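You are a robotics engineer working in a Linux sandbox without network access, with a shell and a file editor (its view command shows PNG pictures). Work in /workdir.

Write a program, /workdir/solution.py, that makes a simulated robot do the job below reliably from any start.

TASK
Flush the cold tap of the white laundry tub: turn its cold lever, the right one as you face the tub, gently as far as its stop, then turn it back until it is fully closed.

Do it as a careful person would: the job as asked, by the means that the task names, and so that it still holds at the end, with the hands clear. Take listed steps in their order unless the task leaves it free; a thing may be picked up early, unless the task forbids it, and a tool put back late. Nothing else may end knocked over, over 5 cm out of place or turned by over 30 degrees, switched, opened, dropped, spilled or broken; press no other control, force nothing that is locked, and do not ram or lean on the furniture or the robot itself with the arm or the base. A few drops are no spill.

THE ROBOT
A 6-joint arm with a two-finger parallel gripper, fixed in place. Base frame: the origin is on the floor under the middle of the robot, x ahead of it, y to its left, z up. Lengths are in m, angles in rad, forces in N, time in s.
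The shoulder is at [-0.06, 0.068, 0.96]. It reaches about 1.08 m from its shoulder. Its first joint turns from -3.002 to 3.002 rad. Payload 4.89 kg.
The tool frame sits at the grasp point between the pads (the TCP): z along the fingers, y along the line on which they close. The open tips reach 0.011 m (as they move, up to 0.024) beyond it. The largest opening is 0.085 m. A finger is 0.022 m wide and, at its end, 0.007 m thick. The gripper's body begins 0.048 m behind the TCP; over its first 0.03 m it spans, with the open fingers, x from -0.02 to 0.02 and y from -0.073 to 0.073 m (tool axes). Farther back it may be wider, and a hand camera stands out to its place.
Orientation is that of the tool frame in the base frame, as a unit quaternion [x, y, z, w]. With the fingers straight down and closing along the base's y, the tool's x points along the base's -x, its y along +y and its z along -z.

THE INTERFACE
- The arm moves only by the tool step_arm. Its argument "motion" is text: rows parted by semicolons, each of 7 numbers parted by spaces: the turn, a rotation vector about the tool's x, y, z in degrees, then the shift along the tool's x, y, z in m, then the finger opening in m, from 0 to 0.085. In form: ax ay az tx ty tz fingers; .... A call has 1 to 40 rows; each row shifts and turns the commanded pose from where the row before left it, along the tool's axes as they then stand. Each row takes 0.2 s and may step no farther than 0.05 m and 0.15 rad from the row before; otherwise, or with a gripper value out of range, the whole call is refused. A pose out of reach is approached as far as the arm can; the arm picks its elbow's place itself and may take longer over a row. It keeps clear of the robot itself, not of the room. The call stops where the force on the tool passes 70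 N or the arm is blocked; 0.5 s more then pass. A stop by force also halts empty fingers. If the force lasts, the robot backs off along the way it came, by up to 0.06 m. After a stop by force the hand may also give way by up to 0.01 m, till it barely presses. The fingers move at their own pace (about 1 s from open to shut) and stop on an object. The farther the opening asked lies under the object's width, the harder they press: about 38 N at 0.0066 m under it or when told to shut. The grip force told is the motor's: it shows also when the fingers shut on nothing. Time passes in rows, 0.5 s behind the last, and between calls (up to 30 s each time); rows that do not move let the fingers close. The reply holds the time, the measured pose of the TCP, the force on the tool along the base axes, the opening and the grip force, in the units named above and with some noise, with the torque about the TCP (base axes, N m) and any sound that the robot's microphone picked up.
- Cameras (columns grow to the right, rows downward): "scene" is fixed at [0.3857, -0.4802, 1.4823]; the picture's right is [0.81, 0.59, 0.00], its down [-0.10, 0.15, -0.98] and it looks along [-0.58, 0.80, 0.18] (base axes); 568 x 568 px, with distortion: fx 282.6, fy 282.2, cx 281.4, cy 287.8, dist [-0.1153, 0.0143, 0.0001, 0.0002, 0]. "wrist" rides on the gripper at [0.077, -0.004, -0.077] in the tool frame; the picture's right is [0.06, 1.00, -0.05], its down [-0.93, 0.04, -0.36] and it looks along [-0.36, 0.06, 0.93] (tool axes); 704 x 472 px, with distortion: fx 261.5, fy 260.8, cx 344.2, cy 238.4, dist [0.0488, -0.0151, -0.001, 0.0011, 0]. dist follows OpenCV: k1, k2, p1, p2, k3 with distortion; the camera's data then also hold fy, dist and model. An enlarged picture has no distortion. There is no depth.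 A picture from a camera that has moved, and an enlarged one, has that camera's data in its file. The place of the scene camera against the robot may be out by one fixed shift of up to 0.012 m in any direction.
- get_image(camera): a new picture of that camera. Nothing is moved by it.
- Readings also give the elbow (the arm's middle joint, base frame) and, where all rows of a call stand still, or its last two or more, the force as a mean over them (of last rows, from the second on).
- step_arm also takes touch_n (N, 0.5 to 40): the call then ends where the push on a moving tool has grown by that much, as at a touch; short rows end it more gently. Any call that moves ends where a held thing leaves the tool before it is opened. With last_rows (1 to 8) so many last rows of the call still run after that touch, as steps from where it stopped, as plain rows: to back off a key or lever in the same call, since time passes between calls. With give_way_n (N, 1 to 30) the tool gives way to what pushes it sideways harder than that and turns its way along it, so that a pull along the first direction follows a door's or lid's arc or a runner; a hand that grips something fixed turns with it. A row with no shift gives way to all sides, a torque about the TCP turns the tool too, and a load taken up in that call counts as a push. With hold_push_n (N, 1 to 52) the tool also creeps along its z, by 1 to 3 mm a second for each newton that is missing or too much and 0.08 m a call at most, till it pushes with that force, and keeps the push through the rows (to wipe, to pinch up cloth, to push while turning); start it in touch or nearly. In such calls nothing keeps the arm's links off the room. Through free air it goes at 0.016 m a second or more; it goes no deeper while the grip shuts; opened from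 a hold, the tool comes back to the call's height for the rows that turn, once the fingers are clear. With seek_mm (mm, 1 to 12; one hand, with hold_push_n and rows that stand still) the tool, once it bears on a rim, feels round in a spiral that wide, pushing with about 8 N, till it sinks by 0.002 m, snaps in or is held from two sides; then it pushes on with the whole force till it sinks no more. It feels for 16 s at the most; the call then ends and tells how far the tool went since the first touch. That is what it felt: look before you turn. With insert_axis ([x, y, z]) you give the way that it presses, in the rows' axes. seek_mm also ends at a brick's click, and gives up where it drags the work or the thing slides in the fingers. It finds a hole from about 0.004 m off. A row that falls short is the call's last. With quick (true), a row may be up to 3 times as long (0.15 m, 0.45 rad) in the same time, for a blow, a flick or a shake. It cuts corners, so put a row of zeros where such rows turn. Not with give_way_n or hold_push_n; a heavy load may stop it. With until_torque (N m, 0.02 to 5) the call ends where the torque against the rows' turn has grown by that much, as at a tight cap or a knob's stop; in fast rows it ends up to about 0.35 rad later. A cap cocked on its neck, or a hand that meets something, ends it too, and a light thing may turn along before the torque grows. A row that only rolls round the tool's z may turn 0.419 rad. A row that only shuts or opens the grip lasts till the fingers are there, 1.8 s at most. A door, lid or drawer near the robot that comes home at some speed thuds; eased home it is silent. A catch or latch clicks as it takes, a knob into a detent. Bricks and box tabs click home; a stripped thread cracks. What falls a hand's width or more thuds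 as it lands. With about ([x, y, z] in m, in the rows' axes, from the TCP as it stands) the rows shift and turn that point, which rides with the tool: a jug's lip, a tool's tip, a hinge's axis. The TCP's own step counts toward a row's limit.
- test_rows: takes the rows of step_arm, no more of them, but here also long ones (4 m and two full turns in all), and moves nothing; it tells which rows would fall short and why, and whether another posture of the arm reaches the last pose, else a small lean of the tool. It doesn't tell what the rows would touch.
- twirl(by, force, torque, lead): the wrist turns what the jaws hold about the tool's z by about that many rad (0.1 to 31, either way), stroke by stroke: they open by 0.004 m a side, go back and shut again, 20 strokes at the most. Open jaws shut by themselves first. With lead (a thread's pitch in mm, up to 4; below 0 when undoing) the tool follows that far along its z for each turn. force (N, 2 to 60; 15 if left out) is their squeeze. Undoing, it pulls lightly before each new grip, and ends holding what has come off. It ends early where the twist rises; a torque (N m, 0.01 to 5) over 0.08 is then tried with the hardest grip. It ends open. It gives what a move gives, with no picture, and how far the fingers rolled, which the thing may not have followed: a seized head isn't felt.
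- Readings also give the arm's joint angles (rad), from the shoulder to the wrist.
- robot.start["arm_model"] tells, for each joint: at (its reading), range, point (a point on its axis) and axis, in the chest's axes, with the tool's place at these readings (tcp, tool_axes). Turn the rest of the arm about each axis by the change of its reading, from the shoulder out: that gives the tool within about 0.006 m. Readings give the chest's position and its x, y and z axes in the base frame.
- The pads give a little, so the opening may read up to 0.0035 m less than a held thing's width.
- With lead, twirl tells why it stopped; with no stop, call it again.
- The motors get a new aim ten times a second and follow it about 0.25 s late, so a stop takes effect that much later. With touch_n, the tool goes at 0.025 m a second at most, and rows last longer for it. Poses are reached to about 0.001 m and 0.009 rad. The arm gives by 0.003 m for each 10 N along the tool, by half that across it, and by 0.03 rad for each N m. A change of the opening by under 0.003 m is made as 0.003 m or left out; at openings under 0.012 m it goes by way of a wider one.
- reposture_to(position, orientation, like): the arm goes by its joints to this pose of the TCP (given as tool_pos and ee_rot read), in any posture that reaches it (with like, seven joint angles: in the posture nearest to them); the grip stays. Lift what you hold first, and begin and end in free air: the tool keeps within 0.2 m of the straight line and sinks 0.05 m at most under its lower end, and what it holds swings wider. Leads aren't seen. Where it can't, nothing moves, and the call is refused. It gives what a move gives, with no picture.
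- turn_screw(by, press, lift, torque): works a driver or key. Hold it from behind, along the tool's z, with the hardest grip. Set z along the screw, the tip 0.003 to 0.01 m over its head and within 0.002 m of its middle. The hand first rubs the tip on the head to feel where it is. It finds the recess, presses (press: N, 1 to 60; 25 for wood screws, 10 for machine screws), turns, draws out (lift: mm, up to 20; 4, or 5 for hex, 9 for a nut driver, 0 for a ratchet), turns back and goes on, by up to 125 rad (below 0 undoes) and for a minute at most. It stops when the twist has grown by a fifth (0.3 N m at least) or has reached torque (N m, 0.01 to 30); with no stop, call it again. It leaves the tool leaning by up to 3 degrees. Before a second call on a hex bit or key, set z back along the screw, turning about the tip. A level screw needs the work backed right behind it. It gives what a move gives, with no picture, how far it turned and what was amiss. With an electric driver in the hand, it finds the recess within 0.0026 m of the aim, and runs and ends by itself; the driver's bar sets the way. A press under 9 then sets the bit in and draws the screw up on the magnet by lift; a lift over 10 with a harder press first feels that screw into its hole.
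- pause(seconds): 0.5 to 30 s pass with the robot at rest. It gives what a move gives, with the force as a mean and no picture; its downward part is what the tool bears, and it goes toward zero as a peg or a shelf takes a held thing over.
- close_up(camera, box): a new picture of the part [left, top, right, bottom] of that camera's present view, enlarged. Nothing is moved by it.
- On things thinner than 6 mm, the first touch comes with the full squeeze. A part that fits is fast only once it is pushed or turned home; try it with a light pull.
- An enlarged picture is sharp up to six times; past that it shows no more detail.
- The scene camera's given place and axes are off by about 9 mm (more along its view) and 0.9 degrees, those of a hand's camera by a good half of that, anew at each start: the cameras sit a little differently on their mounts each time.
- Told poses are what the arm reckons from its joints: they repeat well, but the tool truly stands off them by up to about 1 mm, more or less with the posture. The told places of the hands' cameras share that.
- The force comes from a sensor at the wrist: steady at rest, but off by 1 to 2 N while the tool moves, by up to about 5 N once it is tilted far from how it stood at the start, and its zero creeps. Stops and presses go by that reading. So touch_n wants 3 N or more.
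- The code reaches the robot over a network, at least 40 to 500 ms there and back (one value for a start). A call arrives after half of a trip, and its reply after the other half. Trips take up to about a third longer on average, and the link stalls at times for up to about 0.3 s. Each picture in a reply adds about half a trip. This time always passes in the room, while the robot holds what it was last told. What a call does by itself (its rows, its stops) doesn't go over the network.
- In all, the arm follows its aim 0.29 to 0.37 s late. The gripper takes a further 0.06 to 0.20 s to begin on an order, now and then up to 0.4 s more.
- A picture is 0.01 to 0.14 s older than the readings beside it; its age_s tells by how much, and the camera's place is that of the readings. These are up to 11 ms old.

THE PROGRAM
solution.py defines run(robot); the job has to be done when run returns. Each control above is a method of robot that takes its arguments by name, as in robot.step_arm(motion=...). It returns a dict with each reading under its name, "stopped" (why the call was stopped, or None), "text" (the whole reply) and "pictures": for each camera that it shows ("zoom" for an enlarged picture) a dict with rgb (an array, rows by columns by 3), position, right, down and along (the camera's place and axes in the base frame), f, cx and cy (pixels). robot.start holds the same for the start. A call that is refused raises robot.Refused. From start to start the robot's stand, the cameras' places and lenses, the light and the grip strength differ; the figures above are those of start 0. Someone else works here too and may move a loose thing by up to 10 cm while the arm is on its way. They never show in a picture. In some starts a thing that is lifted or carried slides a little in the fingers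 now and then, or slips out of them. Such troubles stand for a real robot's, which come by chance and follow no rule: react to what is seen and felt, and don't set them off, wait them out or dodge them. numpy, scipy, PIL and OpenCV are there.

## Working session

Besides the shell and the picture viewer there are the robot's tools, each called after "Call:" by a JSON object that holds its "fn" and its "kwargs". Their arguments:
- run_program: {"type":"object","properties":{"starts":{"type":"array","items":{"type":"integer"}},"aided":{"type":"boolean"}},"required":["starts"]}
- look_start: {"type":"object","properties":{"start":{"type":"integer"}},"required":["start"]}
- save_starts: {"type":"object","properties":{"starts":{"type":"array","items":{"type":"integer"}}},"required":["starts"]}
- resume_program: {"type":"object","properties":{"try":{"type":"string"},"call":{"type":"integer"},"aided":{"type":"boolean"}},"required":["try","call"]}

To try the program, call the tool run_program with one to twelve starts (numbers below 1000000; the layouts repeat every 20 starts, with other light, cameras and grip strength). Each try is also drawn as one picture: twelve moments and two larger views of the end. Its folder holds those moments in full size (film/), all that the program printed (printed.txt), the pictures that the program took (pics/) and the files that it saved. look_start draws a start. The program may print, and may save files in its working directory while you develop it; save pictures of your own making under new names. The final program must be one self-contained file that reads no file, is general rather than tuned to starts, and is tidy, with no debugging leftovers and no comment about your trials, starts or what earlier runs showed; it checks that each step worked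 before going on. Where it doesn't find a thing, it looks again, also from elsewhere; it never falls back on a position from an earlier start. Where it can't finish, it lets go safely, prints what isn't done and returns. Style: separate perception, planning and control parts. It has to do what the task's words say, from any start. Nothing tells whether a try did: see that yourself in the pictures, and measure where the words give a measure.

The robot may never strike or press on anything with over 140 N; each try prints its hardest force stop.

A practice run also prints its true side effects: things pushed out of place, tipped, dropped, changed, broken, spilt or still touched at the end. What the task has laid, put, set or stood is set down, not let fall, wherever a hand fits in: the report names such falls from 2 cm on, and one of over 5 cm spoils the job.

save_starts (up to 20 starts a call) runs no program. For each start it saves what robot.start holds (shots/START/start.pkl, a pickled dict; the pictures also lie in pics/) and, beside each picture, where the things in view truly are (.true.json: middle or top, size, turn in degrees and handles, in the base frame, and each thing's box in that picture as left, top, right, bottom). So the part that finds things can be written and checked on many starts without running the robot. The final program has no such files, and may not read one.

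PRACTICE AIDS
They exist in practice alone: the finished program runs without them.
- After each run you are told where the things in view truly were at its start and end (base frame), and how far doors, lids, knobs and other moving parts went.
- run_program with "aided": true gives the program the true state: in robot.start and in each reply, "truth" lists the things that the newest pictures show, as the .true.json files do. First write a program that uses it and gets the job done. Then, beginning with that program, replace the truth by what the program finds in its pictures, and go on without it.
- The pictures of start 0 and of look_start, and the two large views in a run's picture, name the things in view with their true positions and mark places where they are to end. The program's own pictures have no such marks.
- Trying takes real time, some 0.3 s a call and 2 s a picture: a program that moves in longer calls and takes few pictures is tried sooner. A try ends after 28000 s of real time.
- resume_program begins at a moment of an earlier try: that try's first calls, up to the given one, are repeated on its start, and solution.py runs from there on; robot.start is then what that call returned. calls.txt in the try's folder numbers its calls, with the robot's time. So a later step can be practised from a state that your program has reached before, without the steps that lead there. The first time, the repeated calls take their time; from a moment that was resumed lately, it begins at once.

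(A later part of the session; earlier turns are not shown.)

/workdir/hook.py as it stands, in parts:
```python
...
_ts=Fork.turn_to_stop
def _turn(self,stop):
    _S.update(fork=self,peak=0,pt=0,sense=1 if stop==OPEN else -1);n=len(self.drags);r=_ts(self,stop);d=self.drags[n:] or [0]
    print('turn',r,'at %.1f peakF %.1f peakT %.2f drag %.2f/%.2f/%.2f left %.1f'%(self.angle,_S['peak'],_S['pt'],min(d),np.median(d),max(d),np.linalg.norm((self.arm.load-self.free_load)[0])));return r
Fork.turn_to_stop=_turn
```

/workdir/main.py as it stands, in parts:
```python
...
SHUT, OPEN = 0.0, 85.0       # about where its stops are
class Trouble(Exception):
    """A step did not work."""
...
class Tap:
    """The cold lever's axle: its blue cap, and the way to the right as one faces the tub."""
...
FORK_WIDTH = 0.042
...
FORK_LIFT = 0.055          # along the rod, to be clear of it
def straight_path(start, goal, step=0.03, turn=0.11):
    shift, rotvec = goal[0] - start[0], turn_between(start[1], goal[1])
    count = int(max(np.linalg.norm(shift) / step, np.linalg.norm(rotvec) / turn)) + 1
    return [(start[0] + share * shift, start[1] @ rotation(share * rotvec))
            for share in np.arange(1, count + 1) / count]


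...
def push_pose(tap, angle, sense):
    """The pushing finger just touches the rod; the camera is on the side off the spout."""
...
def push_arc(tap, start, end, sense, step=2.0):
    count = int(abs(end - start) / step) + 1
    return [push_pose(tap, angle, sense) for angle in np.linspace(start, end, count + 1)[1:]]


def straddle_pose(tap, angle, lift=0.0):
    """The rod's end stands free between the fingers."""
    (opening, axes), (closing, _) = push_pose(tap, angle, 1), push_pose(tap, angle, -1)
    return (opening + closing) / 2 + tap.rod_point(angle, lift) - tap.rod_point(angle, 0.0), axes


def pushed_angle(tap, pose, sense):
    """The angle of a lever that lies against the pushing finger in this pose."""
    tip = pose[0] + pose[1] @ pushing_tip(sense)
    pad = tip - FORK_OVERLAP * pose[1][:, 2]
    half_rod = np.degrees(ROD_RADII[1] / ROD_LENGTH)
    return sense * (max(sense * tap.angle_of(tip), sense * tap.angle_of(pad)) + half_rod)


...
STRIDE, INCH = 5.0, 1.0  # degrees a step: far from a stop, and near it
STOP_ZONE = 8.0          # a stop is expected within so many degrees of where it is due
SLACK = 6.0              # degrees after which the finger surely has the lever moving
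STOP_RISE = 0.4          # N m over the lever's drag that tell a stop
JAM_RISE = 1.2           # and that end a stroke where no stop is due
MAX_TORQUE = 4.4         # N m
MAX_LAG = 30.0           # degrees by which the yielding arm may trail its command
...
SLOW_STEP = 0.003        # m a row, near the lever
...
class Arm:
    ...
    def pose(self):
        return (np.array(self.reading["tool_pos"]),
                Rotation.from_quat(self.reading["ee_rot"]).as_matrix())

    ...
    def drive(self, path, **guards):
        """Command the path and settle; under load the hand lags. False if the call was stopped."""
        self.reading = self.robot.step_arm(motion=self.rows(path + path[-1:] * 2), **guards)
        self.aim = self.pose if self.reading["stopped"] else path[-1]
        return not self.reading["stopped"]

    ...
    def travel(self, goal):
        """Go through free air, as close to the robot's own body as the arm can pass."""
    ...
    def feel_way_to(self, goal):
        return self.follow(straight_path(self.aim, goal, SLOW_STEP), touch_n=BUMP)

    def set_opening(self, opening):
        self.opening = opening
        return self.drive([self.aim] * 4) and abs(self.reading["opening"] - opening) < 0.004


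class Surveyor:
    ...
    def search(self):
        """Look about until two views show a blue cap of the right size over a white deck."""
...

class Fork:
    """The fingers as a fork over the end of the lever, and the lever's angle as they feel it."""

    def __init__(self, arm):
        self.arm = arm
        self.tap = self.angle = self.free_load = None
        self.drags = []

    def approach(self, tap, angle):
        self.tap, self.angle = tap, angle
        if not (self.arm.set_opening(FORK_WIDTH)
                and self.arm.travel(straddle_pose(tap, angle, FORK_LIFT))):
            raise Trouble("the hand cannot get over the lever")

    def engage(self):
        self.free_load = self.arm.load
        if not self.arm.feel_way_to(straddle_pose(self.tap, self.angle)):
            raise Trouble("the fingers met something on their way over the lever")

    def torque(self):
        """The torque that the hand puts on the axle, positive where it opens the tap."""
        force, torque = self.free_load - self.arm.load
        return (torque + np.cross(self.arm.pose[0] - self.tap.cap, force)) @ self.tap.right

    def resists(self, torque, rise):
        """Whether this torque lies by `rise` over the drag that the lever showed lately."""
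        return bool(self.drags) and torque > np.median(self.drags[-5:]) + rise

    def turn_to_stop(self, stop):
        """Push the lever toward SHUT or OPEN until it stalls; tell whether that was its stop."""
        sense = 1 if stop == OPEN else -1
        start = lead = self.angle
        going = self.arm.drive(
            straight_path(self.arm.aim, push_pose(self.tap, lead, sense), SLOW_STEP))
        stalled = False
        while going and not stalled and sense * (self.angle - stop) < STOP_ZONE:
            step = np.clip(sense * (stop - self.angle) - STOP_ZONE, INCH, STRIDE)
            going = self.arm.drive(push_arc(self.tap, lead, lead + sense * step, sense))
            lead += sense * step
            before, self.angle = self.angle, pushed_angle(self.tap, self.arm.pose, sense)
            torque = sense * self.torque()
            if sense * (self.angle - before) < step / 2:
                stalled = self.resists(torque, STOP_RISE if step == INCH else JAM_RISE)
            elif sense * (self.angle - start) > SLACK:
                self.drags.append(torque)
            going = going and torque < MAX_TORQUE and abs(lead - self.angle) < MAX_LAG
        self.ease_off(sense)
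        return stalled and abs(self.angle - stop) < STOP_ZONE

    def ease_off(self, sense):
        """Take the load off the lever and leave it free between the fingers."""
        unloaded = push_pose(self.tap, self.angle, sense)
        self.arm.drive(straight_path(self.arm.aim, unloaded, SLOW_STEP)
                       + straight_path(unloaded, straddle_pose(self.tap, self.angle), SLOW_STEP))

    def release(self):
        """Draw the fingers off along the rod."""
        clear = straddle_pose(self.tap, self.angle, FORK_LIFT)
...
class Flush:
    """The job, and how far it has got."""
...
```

Call:
{"fn": "run_program", "kwargs": {"starts": [103,104,108,109,110,111,112,113]}}

```text
start 103: the program ran to its end; ended at 166 s after 105 calls; force stops 0; side effects: none; picture: runs/011_start103/film.png
truly, at the start (base frame, m): cold tap middle [0.011, 0.863, 0.933], turned to 0.0 degrees (shut 0.0, open 85.0); first aid cabinet door middle [0.412, 0.361, 1.432], turned to 0.0 degrees (shut 0.0, open 105.0); tap spout middle [-0.089, 0.851, 1.132], turned to 0.0 degrees (shut 0.0, open 60.0); soap dispenser push pad middle [-0.064, 0.877, 1.314], slid to -0.0 (shut 0.0, open 0.012); hand towel middle [0.418, 0.431, 0.894], its own corners [[0.516, 0.343, 0.766], [0.335, 0.526, 0.769], [0.328, 0.513, 0.775], [0.504, 0.339, 0.778]], 8% lying open
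truly, at the end (base frame, m): cold tap middle [0.011, 0.863, 0.933], turned to -0.0 degrees (shut 0.0, open 85.0); tap spout middle [-0.089, 0.851, 1.132], turned to -0.0 degrees (shut 0.0, open 60.0)
truly, parts that move: cold tap turns from 0 (shut) to 85 (open) degrees: 0 at the start, 0 to 85 on the way, -0 at the end; first aid cabinet door turns from 0 (shut) to 105 (open) degrees: 0 at the start, 0 to 0 on the way, 0 at the end; tap spout turns from 0 (shut) to 60 (open) degrees: 0 at the start, 0 to 0 on the way, -0 at the end; soap dispenser push pad slides from 0 (shut) to 12 (open) mm: -0 at the start, -0 to -0 on the way, -0 at the end; hot tap turns from 0 (shut) to 85 (open) degrees: 0 at the start, 0 to 0 on the way, 0 at the end
seen -0.5 n 5 [-0.0057  0.88    0.9107] sc 0.10
turn True at 84.4 peakF 26.0 peakT 2.26 drag 1.05/1.51/1.80 left 2.4
seen 84.0 n 1 sc 0.14
turn True at 0.6 peakF 22.0 peakT 1.50 drag 0.41/0.86/1.12 left 0.9
seen 0.0 n 5 sc 0.10
The cold lever was turned to its stop and is closed again.

start 104: the program ran to its end; ended at 191 s after 108 calls; force stops 0; side effects: none; picture: runs/011_start104/film.png
truly, at the start (base frame, m): cold tap middle [0.027, 0.812, 0.934], turned to -0.0 degrees (shut 0.0, open 85.0); hand towel middle [0.441, 0.386, 0.895], its own corners [[0.541, 0.299, 0.767], [0.356, 0.48, 0.771], [0.349, 0.467, 0.776], [0.529, 0.296, 0.779]], 8% lying open; tap spout middle [-0.072, 0.798, 1.133], turned to 0.0 degrees (shut 0.0, open 60.0); first aid cabinet door middle [0.436, 0.316, 1.433], turned to 0.0 degrees (shut 0.0, open 105.0)
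truly, at the end (base frame, m): cold tap middle [0.027, 0.812, 0.934], turned to -0.0 degrees (shut 0.0, open 85.0); tap spout middle [-0.072, 0.798, 1.133], turned to -0.0 degrees (shut 0.0, open 60.0)
truly, parts that move: cold tap turns from 0 (shut) to 85 (open) degrees: -0 at the start, -0 to 85 on the way, -0 at the end; tap spout turns from 0 (shut) to 60 (open) degrees: 0 at the start, 0 to 0 on the way, -0 at the end; first aid cabinet door turns from 0 (shut) to 105 (open) degrees: 0 at the start, 0 to 0 on the way, 0 at the end; hot tap turns from 0 (shut) to 85 (open) degrees: 0 at the start, 0 to 0 on the way, 0 at the end
seen 0.0 n 5 [0.0097 0.828  0.9142] sc 0.10
turn True at 86.1 peakF 26.8 peakT 1.88 drag 1.31/1.49/1.78 left 1.6
seen 86.5 n 1 sc 0.14
turn True at -0.7 peakF 30.8 peakT 2.07 drag 1.44/1.60/1.72 left 1.0
seen 0.5 n 5 sc 0.10
The cold lever was turned to its stop and is closed again.

start 108: the program ran to its end; ended at 160 s after 103 calls; force stops 0; side effects: none; picture: runs/011_start108/film.png
truly, at the start (base frame, m): cold tap middle [0.078, 0.833, 0.93], turned to -0.0 degrees (shut 0.0, open 85.0); hand towel middle [0.483, 0.398, 0.891], its own corners [[0.581, 0.31, 0.763], [0.4, 0.494, 0.766], [0.393, 0.481, 0.772], [0.569, 0.306, 0.775]], 8% lying open; tap spout middle [-0.022, 0.821, 1.129], turned to 0.0 degrees (shut 0.0, open 60.0); first aid cabinet door middle [0.476, 0.328, 1.429], turned to 0.0 degrees (shut 0.0, open 105.0)
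truly, at the end (base frame, m): cold tap middle [0.078, 0.833, 0.93], turned to -0.0 degrees (shut 0.0, open 85.0); tap spout middle [-0.022, 0.821, 1.129], turned to 0.0 degrees (shut 0.0, open 60.0); soap dispenser push pad middle [0.004, 0.848, 1.311], slid to -0.0 (shut 0.0, open 0.012)
truly, parts that move: cold tap turns from 0 (shut) to 85 (open) degrees: -0 at the start, -0 to 85 on the way, -0 at the end; tap spout turns from 0 (shut) to 60 (open) degrees: 0 at the start, 0 to 0 on the way, 0 at the end; first aid cabinet door turns from 0 (shut) to 105 (open) degrees: 0 at the start, 0 to 0 on the way, 0 at the end; hot tap turns from 0 (shut) to 85 (open) degrees: 0 at the start, 0 to 0 on the way, 0 at the end; soap dispenser push pad slides from 0 (shut) to 12 (open) mm: -0 at the start, -0 to -0 on the way, -0 at the end
seen 0.0 n 5 [0.0619 0.8497 0.9086] sc 0.14
turn True at 84.8 peakF 10.5 peakT 0.77 drag 0.21/0.32/0.40 left 1.0
seen 85.5 n 1 sc 0.18
turn True at -0.3 peakF 11.6 peakT 0.86 drag 0.27/0.33/0.40 left 0.6
seen 0.0 n 5 sc 0.15
The cold lever was turned to its stop and is closed again.

start 109: the program ran to its end; ended at 179 s after 109 calls; force stops 0; side effects: none; picture: runs/011_start109/film.png
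truly, at the start (base frame, m): cold tap middle [0.0, 0.785, 0.94], turned to -0.0 degrees (shut 0.0, open 85.0); tap spout middle [-0.099, 0.766, 1.14], turned to 0.0 degrees (shut 0.0, open 60.0); soap dispenser push pad middle [-0.075, 0.795, 1.322], slid to -0.0 (shut 0.0, open 0.012); first aid cabinet door middle [0.43, 0.307, 1.439], turned to 0.0 degrees (shut 0.0, open 105.0)
truly, at the end (base frame, m): cold tap middle [0.0, 0.785, 0.94], turned to -0.0 degrees (shut 0.0, open 85.0); tap spout middle [-0.099, 0.766, 1.14], turned to -0.0 degrees (shut 0.0, open 60.0)
truly, parts that move: cold tap turns from 0 (shut) to 85 (open) degrees: -0 at the start, -0 to 85 on the way, -0 at the end; tap spout turns from 0 (shut) to 60 (open) degrees: 0 at the start, 0 to 0 on the way, -0 at the end; soap dispenser push pad slides from 0 (shut) to 12 (open) mm: -0 at the start, -0 to -0 on the way, -0 at the end; first aid cabinet door turns from 0 (shut) to 105 (open) degrees: 0 at the start, 0 to 0 on the way, 0 at the end; hot tap turns from 0 (shut) to 85 (open) degrees: 0 at the start, 0 to 0 on the way, 0 at the end
seen -0.5 n 5 [-0.0175  0.8003  0.9203] sc 0.14
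turn True at 86.5 peakF 12.0 peakT 0.75 drag 0.18/0.34/0.62 left 1.3
seen 86.0 n 1 sc 0.18
turn True at -1.3 peakF 18.4 peakT 1.31 drag 0.49/0.60/0.78 left 0.7
seen -0.5 n 5 sc 0.14
The cold lever was turned to its stop and is closed again.

start 110: the program ran to its end; ended at 155 s after 107 calls; force stops 0; side effects: none; picture: runs/011_start110/film.png
truly, at the start (base frame, m): cold tap middle [0.098, 0.869, 0.923], turned to -0.0 degrees (shut 0.0, open 85.0); tap spout middle [-0.002, 0.865, 1.122], turned to 0.0 degrees (shut 0.0, open 60.0)
truly, at the end (base frame, m): cold tap middle [0.098, 0.869, 0.923], turned to -0.0 degrees (shut 0.0, open 85.0); tap spout middle [-0.002, 0.865, 1.122], turned to -0.0 degrees (shut 0.0, open 60.0)
truly, parts that move: cold tap turns from 0 (shut) to 85 (open) degrees: -0 at the start, -0 to 85 on the way, -0 at the end; tap spout turns from 0 (shut) to 60 (open) degrees: 0 at the start, 0 to 0 on the way, -0 at the end; hot tap turns from 0 (shut) to 85 (open) degrees: 0 at the start, 0 to 0 on the way, 0 at the end
seen 0.0 n 5 [0.0838 0.8866 0.9023] sc 0.09
turn True at 85.7 peakF 13.1 peakT 0.86 drag 0.32/0.47/0.67 left 2.9
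seen 87.0 n 1 sc 0.13
turn True at 0.1 peakF 19.6 peakT 1.13 drag 0.46/0.59/0.78 left 0.6
seen 0.5 n 5 sc 0.09
The cold lever was turned to its stop and is closed again.

start 111: the program ran to its end; ended at 157 s after 107 calls; force stops 0; side effects: none; picture: runs/011_start111/film.png
truly, at the start (base frame, m): cold tap middle [0.022, 0.789, 0.925], turned to -0.0 degrees (shut 0.0, open 85.0); hand towel middle [0.455, 0.382, 0.886], its own corners [[0.559, 0.301, 0.758], [0.366, 0.472, 0.761], [0.36, 0.459, 0.767], [0.547, 0.296, 0.77]], 8% lying open; first aid cabinet door middle [0.453, 0.312, 1.424], turned to 0.0 degrees (shut 0.0, open 105.0); tap spout middle [-0.077, 0.77, 1.124], turned to 0.0 degrees (shut 0.0, open 60.0)
truly, at the end (base frame, m): cold tap middle [0.022, 0.789, 0.925], turned to -0.0 degrees (shut 0.0, open 85.0); tap spout middle [-0.077, 0.77, 1.124], turned to -0.0 degrees (shut 0.0, open 60.0)
truly, parts that move: cold tap turns from 0 (shut) to 85 (open) degrees: -0 at the start, -0 to 85 on the way, -0 at the end; first aid cabinet door turns from 0 (shut) to 105 (open) degrees: 0 at the start, 0 to 0 on the way, 0 at the end; tap spout turns from 0 (shut) to 60 (open) degrees: 0 at the start, 0 to 0 on the way, -0 at the end; hot tap turns from 0 (shut) to 85 (open) degrees: 0 at the start, 0 to 0 on the way, 0 at the end
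seen -0.5 n 5 [0.003  0.8038 0.9048] sc 0.14
turn True at 85.9 peakF 14.3 peakT 1.06 drag 0.38/0.57/0.66 left 0.9
seen 85.5 n 1 sc 0.15
turn True at -0.8 peakF 16.0 peakT 1.19 drag 0.51/0.62/0.74 left 0.5
seen -0.5 n 5 sc 0.14
The cold lever was turned to its stop and is closed again.

start 112: the program ran to its end; ended at 158 s after 109 calls; force stops 0; side effects: none; picture: runs/011_start112/film.png
truly, at the start (base frame, m): cold tap middle [0.094, 0.816, 0.931], turned to -0.0 degrees (shut 0.0, open 85.0); first aid cabinet door middle [0.465, 0.291, 1.43], turned to 0.0 degrees (shut 0.0, open 105.0); hand towel middle [0.475, 0.36, 0.892], its own corners [[0.568, 0.267, 0.764], [0.398, 0.461, 0.767], [0.39, 0.448, 0.773], [0.556, 0.264, 0.776]], 8% lying open
truly, at the end (base frame, m): cold tap middle [0.094, 0.816, 0.931], turned to -0.0 degrees (shut 0.0, open 85.0); tap spout middle [-0.006, 0.809, 1.13], turned to 0.0 degrees (shut 0.0, open 60.0)
truly, parts that move: cold tap turns from 0 (shut) to 85 (open) degrees: -0 at the start, -0 to 85 on the way, -0 at the end; first aid cabinet door turns from 0 (shut) to 105 (open) degrees: 0 at the start, 0 to 0 on the way, 0 at the end; tap spout turns from 0 (shut) to 60 (open) degrees: 0 at the start, 0 to 0 on the way, 0 at the end; hot tap turns from 0 (shut) to 85 (open) degrees: 0 at the start, 0 to 0 on the way, 0 at the end
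seen -0.5 n 5 [0.0782 0.8324 0.9106] sc 0.10
turn True at 85.6 peakF 7.4 peakT 0.39 drag -0.13/-0.01/0.20 left 1.2
seen 88.0 n 1 sc 0.12
turn True at -1.1 peakF 12.7 peakT 0.93 drag 0.19/0.29/0.56 left 0.9
seen -0.5 n 5 sc 0.10
The cold lever was turned to its stop and is closed again.

start 113: the program ran to its end; ended at 176 s after 110 calls; force stops 0; side effects: none; picture: runs/011_start113/film.png
truly, at the start (base frame, m): cold tap middle [0.054, 0.87, 0.932], turned to -0.0 degrees (shut 0.0, open 85.0); tap spout middle [-0.046, 0.855, 1.131], turned to 0.0 degrees (shut 0.0, open 60.0)
truly, at the end (base frame, m): cold tap middle [0.054, 0.87, 0.932], turned to -0.0 degrees (shut 0.0, open 85.0); tap spout middle [-0.046, 0.855, 1.131], turned to -0.0 degrees (shut 0.0, open 60.0); soap dispenser push pad middle [-0.021, 0.882, 1.313], slid to -0.0 (shut 0.0, open 0.012)
truly, parts that move: cold tap turns from 0 (shut) to 85 (open) degrees: -0 at the start, -0 to 85 on the way, -0 at the end; tap spout turns from 0 (shut) to 60 (open) degrees: 0 at the start, 0 to 0 on the way, -0 at the end; hot tap turns from 0 (shut) to 85 (open) degrees: 0 at the start, 0 to 0 on the way, 0 at the end; soap dispenser push pad slides from 0 (shut) to 12 (open) mm: -0 at the start, -0 to -0 on the way, -0 at the end
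seen 0.5 n 5 [0.0367 0.8843 0.9109] sc 0.14
turn True at 85.6 peakF 26.6 peakT 2.07 drag 1.10/1.34/1.48 left 1.2
seen 84.5 n 1 sc 0.15
turn True at -0.8 peakF 24.0 peakT 1.83 drag 0.87/1.04/1.26 left 0.6
seen 0.5 n 5 sc 0.15
The cold lever was turned to its stop and is closed again.
```

```bash
cd /workdir && cat > noise.py <<'EOF'
import re,glob,sys,numpy as np
for f in sorted(glob.glob('runs/01*/steps.txt')):
    R=[]
    for l in open(f):
        m=re.search(r'aim (\S+) at (\S+) T (\S+) F \[([^\]]*)\]',l)
        if m:R.append([float(m[1]),float(m[2]),float(m[3]),*map(float,m[4].split())])
    R=np.array(R);k=R[:,0].argmax();k2=R[:,0].argmin()
    out=[]
    for seg,s in ((R[:k+1],1),(R[k+2:k2+1],-1)):
        mv=seg[(seg[:,1]>55)&(seg[:,1]<83.5)] if s==1 else seg[(seg[:,1]<31)&(seg[:,1]>1.5)]
        inch=np.abs(np.diff(mv[:,0]))<1.1
        out.append('sT %.3f sF %.2f minprog %.1f rise %.1f'%(np.diff(mv[:,2]).std()/2**.5,np.diff(mv[:,3]).std()/2**.5,(s*np.diff(mv[:,1]))[inch].min(),abs(seg[-1,3]-np.median(mv[-5:,3]))))
    print(f.split('/')[1],*out,sep=' | ')
EOF
python noise.py; tail -n +12 runs/011_start103/steps.txt | cut -c1-110 | sed -n '8,32p;44,66p'
```

```text
010_start0 | sT 0.079 sF 0.41 minprog 0.6 rise 10.0 | sT 0.037 sF 0.33 minprog 0.5 rise 9.0
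010_start1 | sT 0.035 sF 0.16 minprog 0.4 rise 7.7 | sT 0.032 sF 0.11 minprog 0.6 rise 13.4
010_start5 | sT 0.019 sF 0.17 minprog 0.4 rise 9.1 | sT 0.044 sF 0.15 minprog 0.6 rise 10.1
010_start7 | sT 0.056 sF 0.34 minprog 0.4 rise 9.2 | sT 0.064 sF 0.28 minprog 0.5 rise 13.5
011_start103 | sT 0.048 sF 0.22 minprog 0.7 rise 7.2 | sT 0.081 sF 0.37 minprog 0.2 rise 6.5
011_start104 | sT 0.050 sF 0.14 minprog 0.2 rise 6.4 | sT 0.033 sF 0.16 minprog 0.8 rise 6.9
011_start108 | sT 0.030 sF 0.17 minprog 0.5 rise 6.2 | sT 0.026 sF 0.16 minprog 0.6 rise 7.7
011_start109 | sT 0.039 sF 0.20 minprog 0.5 rise 7.0 | sT 0.019 sF 0.13 minprog 0.3 rise 9.9
011_start110 | sT 0.035 sF 0.18 minprog 0.3 rise 6.5 | sT 0.028 sF 0.17 minprog 0.4 rise 9.8
011_start111 | sT 0.083 sF 0.43 minprog 0.1 rise 6.9 | sT 0.043 sF 0.33 minprog 0.7 rise 8.1
011_start112 | sT 0.026 sF 0.23 minprog 0.4 rise 6.8 | sT 0.034 sF 0.32 minprog 0.3 rise 9.5
011_start113 | sT 0.044 sF 0.19 minprog 0.3 rise 9.6 | sT 0.071 sF 0.33 minprog 0.6 rise 8.8
50.5  err 5.0 0.008 op 0.0424 aim 34.5 at 31.3 T 1.26 F [-11.4   1.1  -0.9] tip [ 1.6 -0.4] 
52.3  err 5.0 0.007 op 0.0424 aim 39.5 at 36.3 T 1.27 F [-11.5   1.8  -0.3] tip [ 1.7 -0.4] 
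54.0  err 5.4 0.009 op 0.0424 aim 44.2 at 40.8 T 1.37 F [-11.9   2.    0.8] tip [ 1.6 -0.4] 
55.8  err 5.6 0.010 op 0.0424 aim 48.6 at 45.1 T 1.39 F [-13.1   1.3  -1.2] tip [ 1.7 -0.4] 
57.6  err 6.6 0.014 op 0.0424 aim 53.4 at 48.6 T 1.47 F [-14.2   0.1  -0.3] tip [ 1.5 -0.3] 
59.4  err 7.2 0.015 op 0.0424 aim 58.4 at 52.7 T 1.47 F [-14.3   2.   -0.6] tip [ 1.7 -0.5] 
61.2  err 6.7 0.020 op 0.0424 aim 63.4 at 57.6 T 1.51 F [-14.1   0.9  -1.5] tip [ 1.7 -0.2] 
63.0  err 7.2 0.016 op 0.0424 aim 68.4 at 62.4 T 1.55 F [-14.7   1.9  -0.1] tip [ 1.6 -0.6] 
64.7  err 7.8 0.020 op 0.0424 aim 73.4 at 66.8 T 1.58 F [-15.1   2.5   1.1] tip [ 1.6 -0.5] 
66.5  err 7.8 0.016 op 0.0424 aim 78.4 at 71.9 T 1.76 F [-15.9   2.9   0.3] tip [ 1.7 -0.5] 
68.3  err 7.1 0.019 op 0.0424 aim 83.4 at 77.4 T 1.70 F [-15.6   2.5  -0.4] tip [ 1.6 -0.5] 
69.6  err 7.4 0.018 op 0.0424 aim 84.4 at 78.1 T 1.72 F [-15.8   3.1   1.3] tip [ 1.4 -0.4] 
71.0  err 7.2 0.018 op 0.0424 aim 85.4 at 79.4 T 1.77 F [-15.9   3.5   1.5] tip [ 1.6 -0.6] 
72.4  err 7.3 0.018 op 0.0424 aim 86.4 at 80.2 T 1.77 F [-15.9   2.4   1.4] tip [ 1.5 -0.5] 
73.7  err 7.4 0.018 op 0.0424 aim 87.4 at 81.1 T 1.71 F [-15.9   2.6   1.4] tip [ 1.5 -0.4] 
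75.3  err 7.3 0.018 op 0.0424 aim 88.4 at 82.2 T 1.80 F [-15.9   2.2   1.6] tip [ 1.7 -0.4] 
76.7  err 7.3 0.019 op 0.0424 aim 89.4 at 83.2 T 1.78 F [-16.1   1.9   1.5] tip [ 1.5 -0.6] 
78.0  err 7.2 0.017 op 0.0424 aim 90.4 at 84.2 T 1.78 F [-16.1   2.7  -0.3] tip [ 1.2 -0.5] 
79.4  err 8.1 0.019 op 0.0424 aim 91.4 at 84.4 T 1.81 F [-17.2   2.4  -0.6] tip [ 1.3 -0.5] 
81.1  err 9.3 0.027 op 0.0428 aim 92.4 at 84.3 T 1.95 F [-19.3   2.5  -0.7] tip [ 1.4 -0.7] 
82.4  err 10.3 0.030 op 0.0428 aim 93.4 at 84.4 T 2.12 F [-21.1   1.8   1. ] tip [ 1.4 -0.7] 
83.8  err 11.4 0.032 op 0.0428 aim 94.4 at 84.4 T 2.26 F [-23.1   1.8   1.3] tip [ 1.4 -0.7] 
86.9  err 2.0 0.006 op 0.0416 aim 75.5 at 76.0 T 0.58 F [-1.4  1.4 -1.3] tip [-7.5 -1.8] 
89.4  err 2.1 0.006 op 0.0416 aim 85.3 at 85.5 T 0.46 F [-1.3  1.8 -1.5] tip [ 0.4 -2.1] 
91.2  err 5.2 0.007 op 0.0424 aim 80.1 at 83.3 T -0.35 F [ 9.2  4.6 -1. ] tip [ 1.5 -1.8] 
112.5  err 6.3 0.016 op 0.0424 aim 20.5 at 25.6 T -1.00 F [14.4  1.   2.3] tip [ 0.5 -2.1] 
114.2  err 5.6 0.013 op 0.0424 aim 15.5 at 19.9 T -1.01 F [14.4  1.7  2.5] tip [ 0.4 -2.2] 
116.0  err 5.8 0.018 op 0.0424 aim 10.5 at 15.4 T -0.83 F [13.4  0.1  2.4] tip [ 0.3 -1.8] 
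117.7  err 6.0 0.016 op 0.0424 aim 5.5 at 10.4 T -0.97 F [13.8  0.4  3.3] tip [ 0.5 -2. ] 
119.3  err 5.8 0.015 op 0.0424 aim 3.1 at 7.7 T -1.11 F [14.4 -0.8  2.7] tip [ 0.5 -2.1] 
120.7  err 5.6 0.015 op 0.0424 aim 2.1 at 6.7 T -1.10 F [14.8  1.2  3.2] tip [ 0.5 -2. ] 
122.1  err 5.2 0.020 op 0.0424 aim 1.1 at 5.4 T -0.92 F [14.   0.6  3.4] tip [ 0.3 -2. ] 
123.4  err 6.1 0.020 op 0.0424 aim 0.1 at 5.2 T -1.00 F [14.1  0.6  3.7] tip [ 0.3 -2.1] 
124.8  err 5.7 0.020 op 0.0424 aim -0.9 at 3.9 T -1.12 F [14.7 -0.   2.8] tip [ 0.5 -2.2] 
126.2  err 5.1 0.020 op 0.0424 aim -1.9 at 2.3 T -1.06 F [14.4 -0.7  2.8] tip [ 0.4 -1.9] 
127.5  err 6.0 0.020 op 0.0424 aim -2.9 at 2.1 T -1.05 F [14.4 -1.   3. ] tip [ 0.5 -2. ] 
128.9  err 5.8 0.020 op 0.0424 aim -3.9 at 1.0 T -1.01 F [14.  -1.5  2.9] tip [ 0.4 -2. ] 
130.3  err 6.4 0.021 op 0.0428 aim -4.9 at 0.5 T -1.19 F [16.5 -1.8  3.7] tip [ 0.5 -2. ] 
131.8  err 7.5 0.024 op 0.0428 aim -5.9 at 0.5 T -1.28 F [17.6 -1.8  4. ] tip [ 0.5 -2. ] 
133.2  err 8.6 0.026 op 0.0433 aim -6.9 at 0.6 T -1.50 F [20.9 -1.9  4.4] tip [ 0.3 -2. ] 
136.2  err 2.2 0.001 op 0.0416 aim 9.5 at 9.7 T 0.05 F [-0.1  0.3  0.8] tip [-8.6 -2.2] 
141.1 {'touch_n': 6.0} err 1.7 0.001 op 0.0416 aim 3.0 at 3.6 T -0.06 F [0.3 0.1 0.1] tip [45.   6.5] 
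144.5  err 0.3 0.002 op 0.0416 aim 41.0 at 40.9 T 0.39 F [-0.7  1.6 -0.4] tip [104.1  96.7] 
147.9  err 0.5 0.002 op 0.0416 aim 33.9 at 33.9 T 0.16 F [ 0.1  1.7 -0.7] tip [105.4  58.6] 
152.2  err 0.6 0.005 op 0.0416 aim 38.0 at 38.1 T 0.41 F [-0.6  1.6 -0.1] tip [92.5 61.7] 
156.0  err 0.3 0.004 op 0.0416 aim 38.4 at 38.3 T 0.57 F [-0.7  2.5 -1. ] tip [ 92.4 113.4] 
158.3  err 0.6 0.005 op 0.0416 aim 39.0 at 39.2 T 0.72 F [-1.2  1.5 -1. ] tip [92.1 50.8] 
165.7  err 1.6 0.007 op 0.0416 aim 38.2 at 38.0 T -0.56 F [ 1.  -2.6  2.6] tip [262.7 256.3] 
```

```bash
cd /workdir && python - <<'EOF'
s=open('main.py').read()
a=s.index('class Fork:'); b=s.index('    def ease_off')
s=s[:a]+'''class Fork:
    """The fingers as a fork over the end of the lever, and the lever's angle as they feel it."""

    def __init__(self, arm):
        self.arm = arm
        self.tap = self.angle = self.free_load = None
        self.drag = np.inf

    def approach(self, tap, angle):
        self.tap, self.angle = tap, angle
        if not (self.arm.set_opening(FORK_WIDTH)
                and self.arm.travel(straddle_pose(tap, angle, FORK_LIFT))):
            raise Trouble("the hand cannot get over the lever")

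    def engage(self):
        if not self.arm.feel_way_to(straddle_pose(self.tap, self.angle)):
            raise Trouble("the fingers met something on their way over the lever")

    def torque(self):
        """The torque that the hand puts on the axle, positive where it opens the tap."""
        force, torque = self.free_load - self.arm.load
        return (torque + np.cross(self.arm.pose[0] - self.tap.cap, force)) @ self.tap.right

    def turn_to_stop(self, stop):
        """Push the lever toward SHUT or OPEN until it stalls; tell whether that was its stop.

        The arm gives under load, so the commanded angle (`lead`) runs ahead of the lever.
        """
        sense = 1 if stop == OPEN else -1
        start = lead = self.angle
        drags, stalled = [], False
        self.free_load = self.arm.load
        going = self.arm.drive(
            straight_path(self.arm.aim, push_pose(self.tap, lead, sense), SLOW_STEP))
        while going and not stalled and sense * (self.angle - stop) < STOP_ZONE:
            step = np.clip(sense * (stop - self.angle) - STOP_ZONE, INCH, STRIDE)
            driven = self.arm.drive(push_arc(self.tap, lead, lead + sense * step, sense))
            lead += sense * step
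            before, self.angle = self.angle, pushed_angle(self.tap, self.arm.pose, sense)
            torque = sense * self.torque()
            if sense * (self.angle - before) < step / 2:
                stalled = torque > self.drag + (STOP_RISE if drags and step == INCH else JAM_RISE)
            elif sense * (self.angle - start) > SLACK:
                drags.append(torque)
                self.drag = np.median(drags[-5:])
            going = driven and torque < MAX_TORQUE and abs(lead - self.angle) < MAX_LAG
        self.ease_off(sense)
        return stalled and abs(self.angle - stop) < STOP_ZONE

'''+s[b:]
s=s.replace('JAM_RISE = 1.2           # and that end a stroke where no stop is due','JAM_RISE = 1.2           # the same far from a stop, or before the lever is under way')
open('main.py','w').write(s)
h=open('hook.py').read()
h=h.replace("n=len(self.drags);r=_ts(self,stop);d=self.drags[n:] or [0]","r=_ts(self,stop)").replace("drag %.2f/%.2f/%.2f","drag %.2f").replace("min(d),np.median(d),max(d)","self.drag")
open('hook.py','w').write(h)
EOF
cat > faults.py <<'EOF'

ATTEMPTS=8
_N={'n':0}
_at=Flush.attempt
def _attempt(self):
    _N['n']+=1;print('-- attempt',_N['n'],'t %.0f'%self.arm.reading['clock']);_at(self)
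Flush.attempt=_attempt
_bs=blue_spots
def blue_spots(v): return [] if _N['n']==1 else _bs(v)
_ap=Fork.approach
def _approach(self,tap,angle):
    if _N['n']==2: tap=Tap(tap.cap+0.018*tap.front,tap.right)
    _ap(self,tap,angle)
Fork.approach=_approach
_tq=Fork.torque
def _torque(self):
    lim={3:78,4:42,5:5.5}.get(_N['n'],-99)
    return -9 if _S['sense']==-1 and self.angle<lim else _tq(self)
Fork.torque=_torque
EOF
cat main.py hook.py faults.py > solution.py; python -m py_compile solution.py
```

```text
(no output)
```

Call:
{"fn": "run_program", "kwargs": {"starts": [117,118,2006]}}

```text
start 117: the program ran to its end; ended at 342 s after 220 calls; force stops 0; side effects: none; picture: runs/012_start117/film.png
truly, at the start (base frame, m): cold tap middle [0.113, 0.812, 0.93], turned to 0.0 degrees (shut 0.0, open 85.0)
truly, at the end (base frame, m): cold tap middle [0.113, 0.812, 0.93], turned to -0.0 degrees (shut 0.0, open 85.0); tap spout middle [0.013, 0.808, 1.13], turned to -0.0 degrees (shut 0.0, open 60.0); soap dispenser push pad middle [0.041, 0.833, 1.312], slid to -0.0 (shut 0.0, open 0.012)
truly, parts that move: cold tap turns from 0 (shut) to 85 (open) degrees: 0 at the start, 0 to 85 on the way, -0 at the end; tap spout turns from 0 (shut) to 60 (open) degrees: 0 at the start, 0 to 0 on the way, -0 at the end; soap dispenser push pad slides from 0 (shut) to 12 (open) mm: -0 at the start, -0 to -0 on the way, -0 at the end; hot tap turns from 0 (shut) to 85 (open) degrees: 0 at the start, 0 to 0 on the way, 0 at the end
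-- attempt 1 t 4
Setback: the cold lever's blue cap was not found.
-- attempt 2 t 21
seen 0.0 n 5 [0.0979 0.8293 0.9103] sc 0.11
STOPPED 51.8 {'touch_n': 6.0} err 9.1 0.007 op 0.0420 stopped in row 18: the force on the tool changed by as much as was ask
NOT ARRIVED 51.8
Setback: the fingers met something on their way over the lever.
-- attempt 3 t 56
seen 0.0 n 5 sc 0.11
turn True at 85.4 peakF 17.4 peakT 1.23 drag 0.82 left 0.7
seen 83.0 n 1 sc 0.14
turn False at 77.8 peakF 10.6 peakT 9.00 drag 9.00 left 0.6
-- attempt 4 t 148
seen 77.5 n 5 sc 0.05
turn False at 40.4 peakF 10.4 peakT 9.00 drag 1.01 left 0.4
-- attempt 5 t 200
seen 41.5 n 5 sc 0.11
turn False at 4.8 peakF 11.4 peakT 9.00 drag 1.01 left 0.4
-- attempt 6 t 255
seen 5.5 n 5 sc 0.12
turn True at -1.5 peakF 27.9 peakT 2.22 drag 1.01 left 0.6
seen 0.0 n 5 sc 0.11
The cold lever was turned to its stop and is closed again.

start 118: the program ran to its end; ended at 389 s after 222 calls; force stops 0; side effects: none; picture: runs/012_start118/film.png
truly, at the start (base frame, m): cold tap middle [0.128, 0.846, 0.93], turned to -0.0 degrees (shut 0.0, open 85.0); tap spout middle [0.028, 0.842, 1.13], turned to 0.0 degrees (shut 0.0, open 60.0)
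truly, at the end (base frame, m): cold tap middle [0.128, 0.846, 0.93], turned to -0.0 degrees (shut 0.0, open 85.0); tap spout middle [0.028, 0.842, 1.13], turned to 0.0 degrees (shut 0.0, open 60.0); soap dispenser push pad middle [0.055, 0.866, 1.312], slid to -0.0 (shut 0.0, open 0.012)
truly, parts that move: cold tap turns from 0 (shut) to 85 (open) degrees: -0 at the start, -0 to 85 on the way, -0 at the end; tap spout turns from 0 (shut) to 60 (open) degrees: 0 at the start, 0 to 0 on the way, 0 at the end; soap dispenser push pad slides from 0 (shut) to 12 (open) mm: -0 at the start, -0 to -0 on the way, -0 at the end; hot tap turns from 0 (shut) to 85 (open) degrees: 0 at the start, 0 to 0 on the way, 0 at the end
-- attempt 1 t 3
Setback: the cold lever's blue cap was not found.
-- attempt 2 t 24
seen 0.0 n 5 [0.1128 0.8628 0.9099] sc 0.13
STOPPED 62.2 {'touch_n': 6.0} err 8.8 0.007 op 0.0428 stopped in row 19: the force on the tool changed by as much as was ask
NOT ARRIVED 62.2
Setback: the fingers met something on their way over the lever.
-- attempt 3 t 67
seen 0.0 n 5 sc 0.13
turn True at 86.1 peakF 22.9 peakT 1.65 drag 1.23 left 0.8
seen 85.0 n 1 sc 0.15
turn False at 76.1 peakF 12.4 peakT 9.00 drag 9.00 left 0.4
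-- attempt 4 t 174
seen 78.0 n 5 sc 0.11
turn False at 38.2 peakF 13.2 peakT 9.00 drag 1.18 left 1.2
-- attempt 5 t 233
seen 40.0 n 5 sc 0.11
turn False at 5.4 peakF 15.6 peakT 9.00 drag 1.14 left 0.4
-- attempt 6 t 294
seen 6.5 n 5 sc 0.11
turn True at -1.7 peakF 25.3 peakT 1.78 drag 1.19 left 0.4
seen 0.0 n 5 sc 0.13
The cold lever was turned to its stop and is closed again.

start 2006: the program ran to its end; ended at 403 s after 226 calls; force stops 0; side effects: none; picture: runs/012_start2006/film.png
truly, at the start (base frame, m): cold tap middle [0.195, 0.807, 0.928], turned to -0.0 degrees (shut 0.0, open 85.0); first aid cabinet door middle [0.519, 0.252, 1.427], turned to 0.0 degrees (shut 0.0, open 105.0); hand towel middle [0.535, 0.32, 0.889], its own corners [[0.62, 0.219, 0.761], [0.467, 0.427, 0.765], [0.458, 0.415, 0.77], [0.608, 0.217, 0.773]], 8% lying open
truly, at the end (base frame, m): cold tap middle [0.195, 0.807, 0.928], turned to -0.0 degrees (shut 0.0, open 85.0); tap spout middle [0.094, 0.809, 1.127], turned to -0.0 degrees (shut 0.0, open 60.0)
truly, parts that move: cold tap turns from 0 (shut) to 85 (open) degrees: -0 at the start, -0 to 85 on the way, -0 at the end; first aid cabinet door turns from 0 (shut) to 105 (open) degrees: 0 at the start, 0 to 0 on the way, 0 at the end; tap spout turns from 0 (shut) to 60 (open) degrees: 0 at the start, 0 to 0 on the way, -0 at the end; hot tap turns from 0 (shut) to 85 (open) degrees: 0 at the start, 0 to 0 on the way, 0 at the end
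-- attempt 1 t 4
Setback: the cold lever's blue cap was not found.
-- attempt 2 t 26
seen 0.0 n 5 [0.1829 0.8261 0.9087] sc 0.11
STOPPED 63.7 {'touch_n': 6.0} err 7.6 0.002 op 0.0421 stopped in row 19: the force on the tool changed by as much as was ask
NOT ARRIVED 63.7
Setback: the fingers met something on their way over the lever.
-- attempt 3 t 68
seen 0.5 n 5 sc 0.12
turn True at 85.6 peakF 26.3 peakT 1.79 drag 1.25 left 0.2
seen 85.5 n 1 sc 0.15
turn False at 74.4 peakF 14.0 peakT 9.00 drag 9.00 left 0.7
-- attempt 4 t 178
seen 74.5 n 5 sc 0.09
turn False at 39.5 peakF 14.1 peakT 9.00 drag 1.41 left 1.0
-- attempt 5 t 236
seen 40.5 n 5 sc 0.10
turn False at 4.9 peakF 18.0 peakT 9.00 drag 1.39 left 0.7
-- attempt 6 t 300
seen 5.0 n 5 sc 0.10
turn True at -1.3 peakF 40.2 peakT 2.74 drag 1.39 left 0.9
seen 0.5 n 5 sc 0.12
The cold lever was turned to its stop and is closed again.
```

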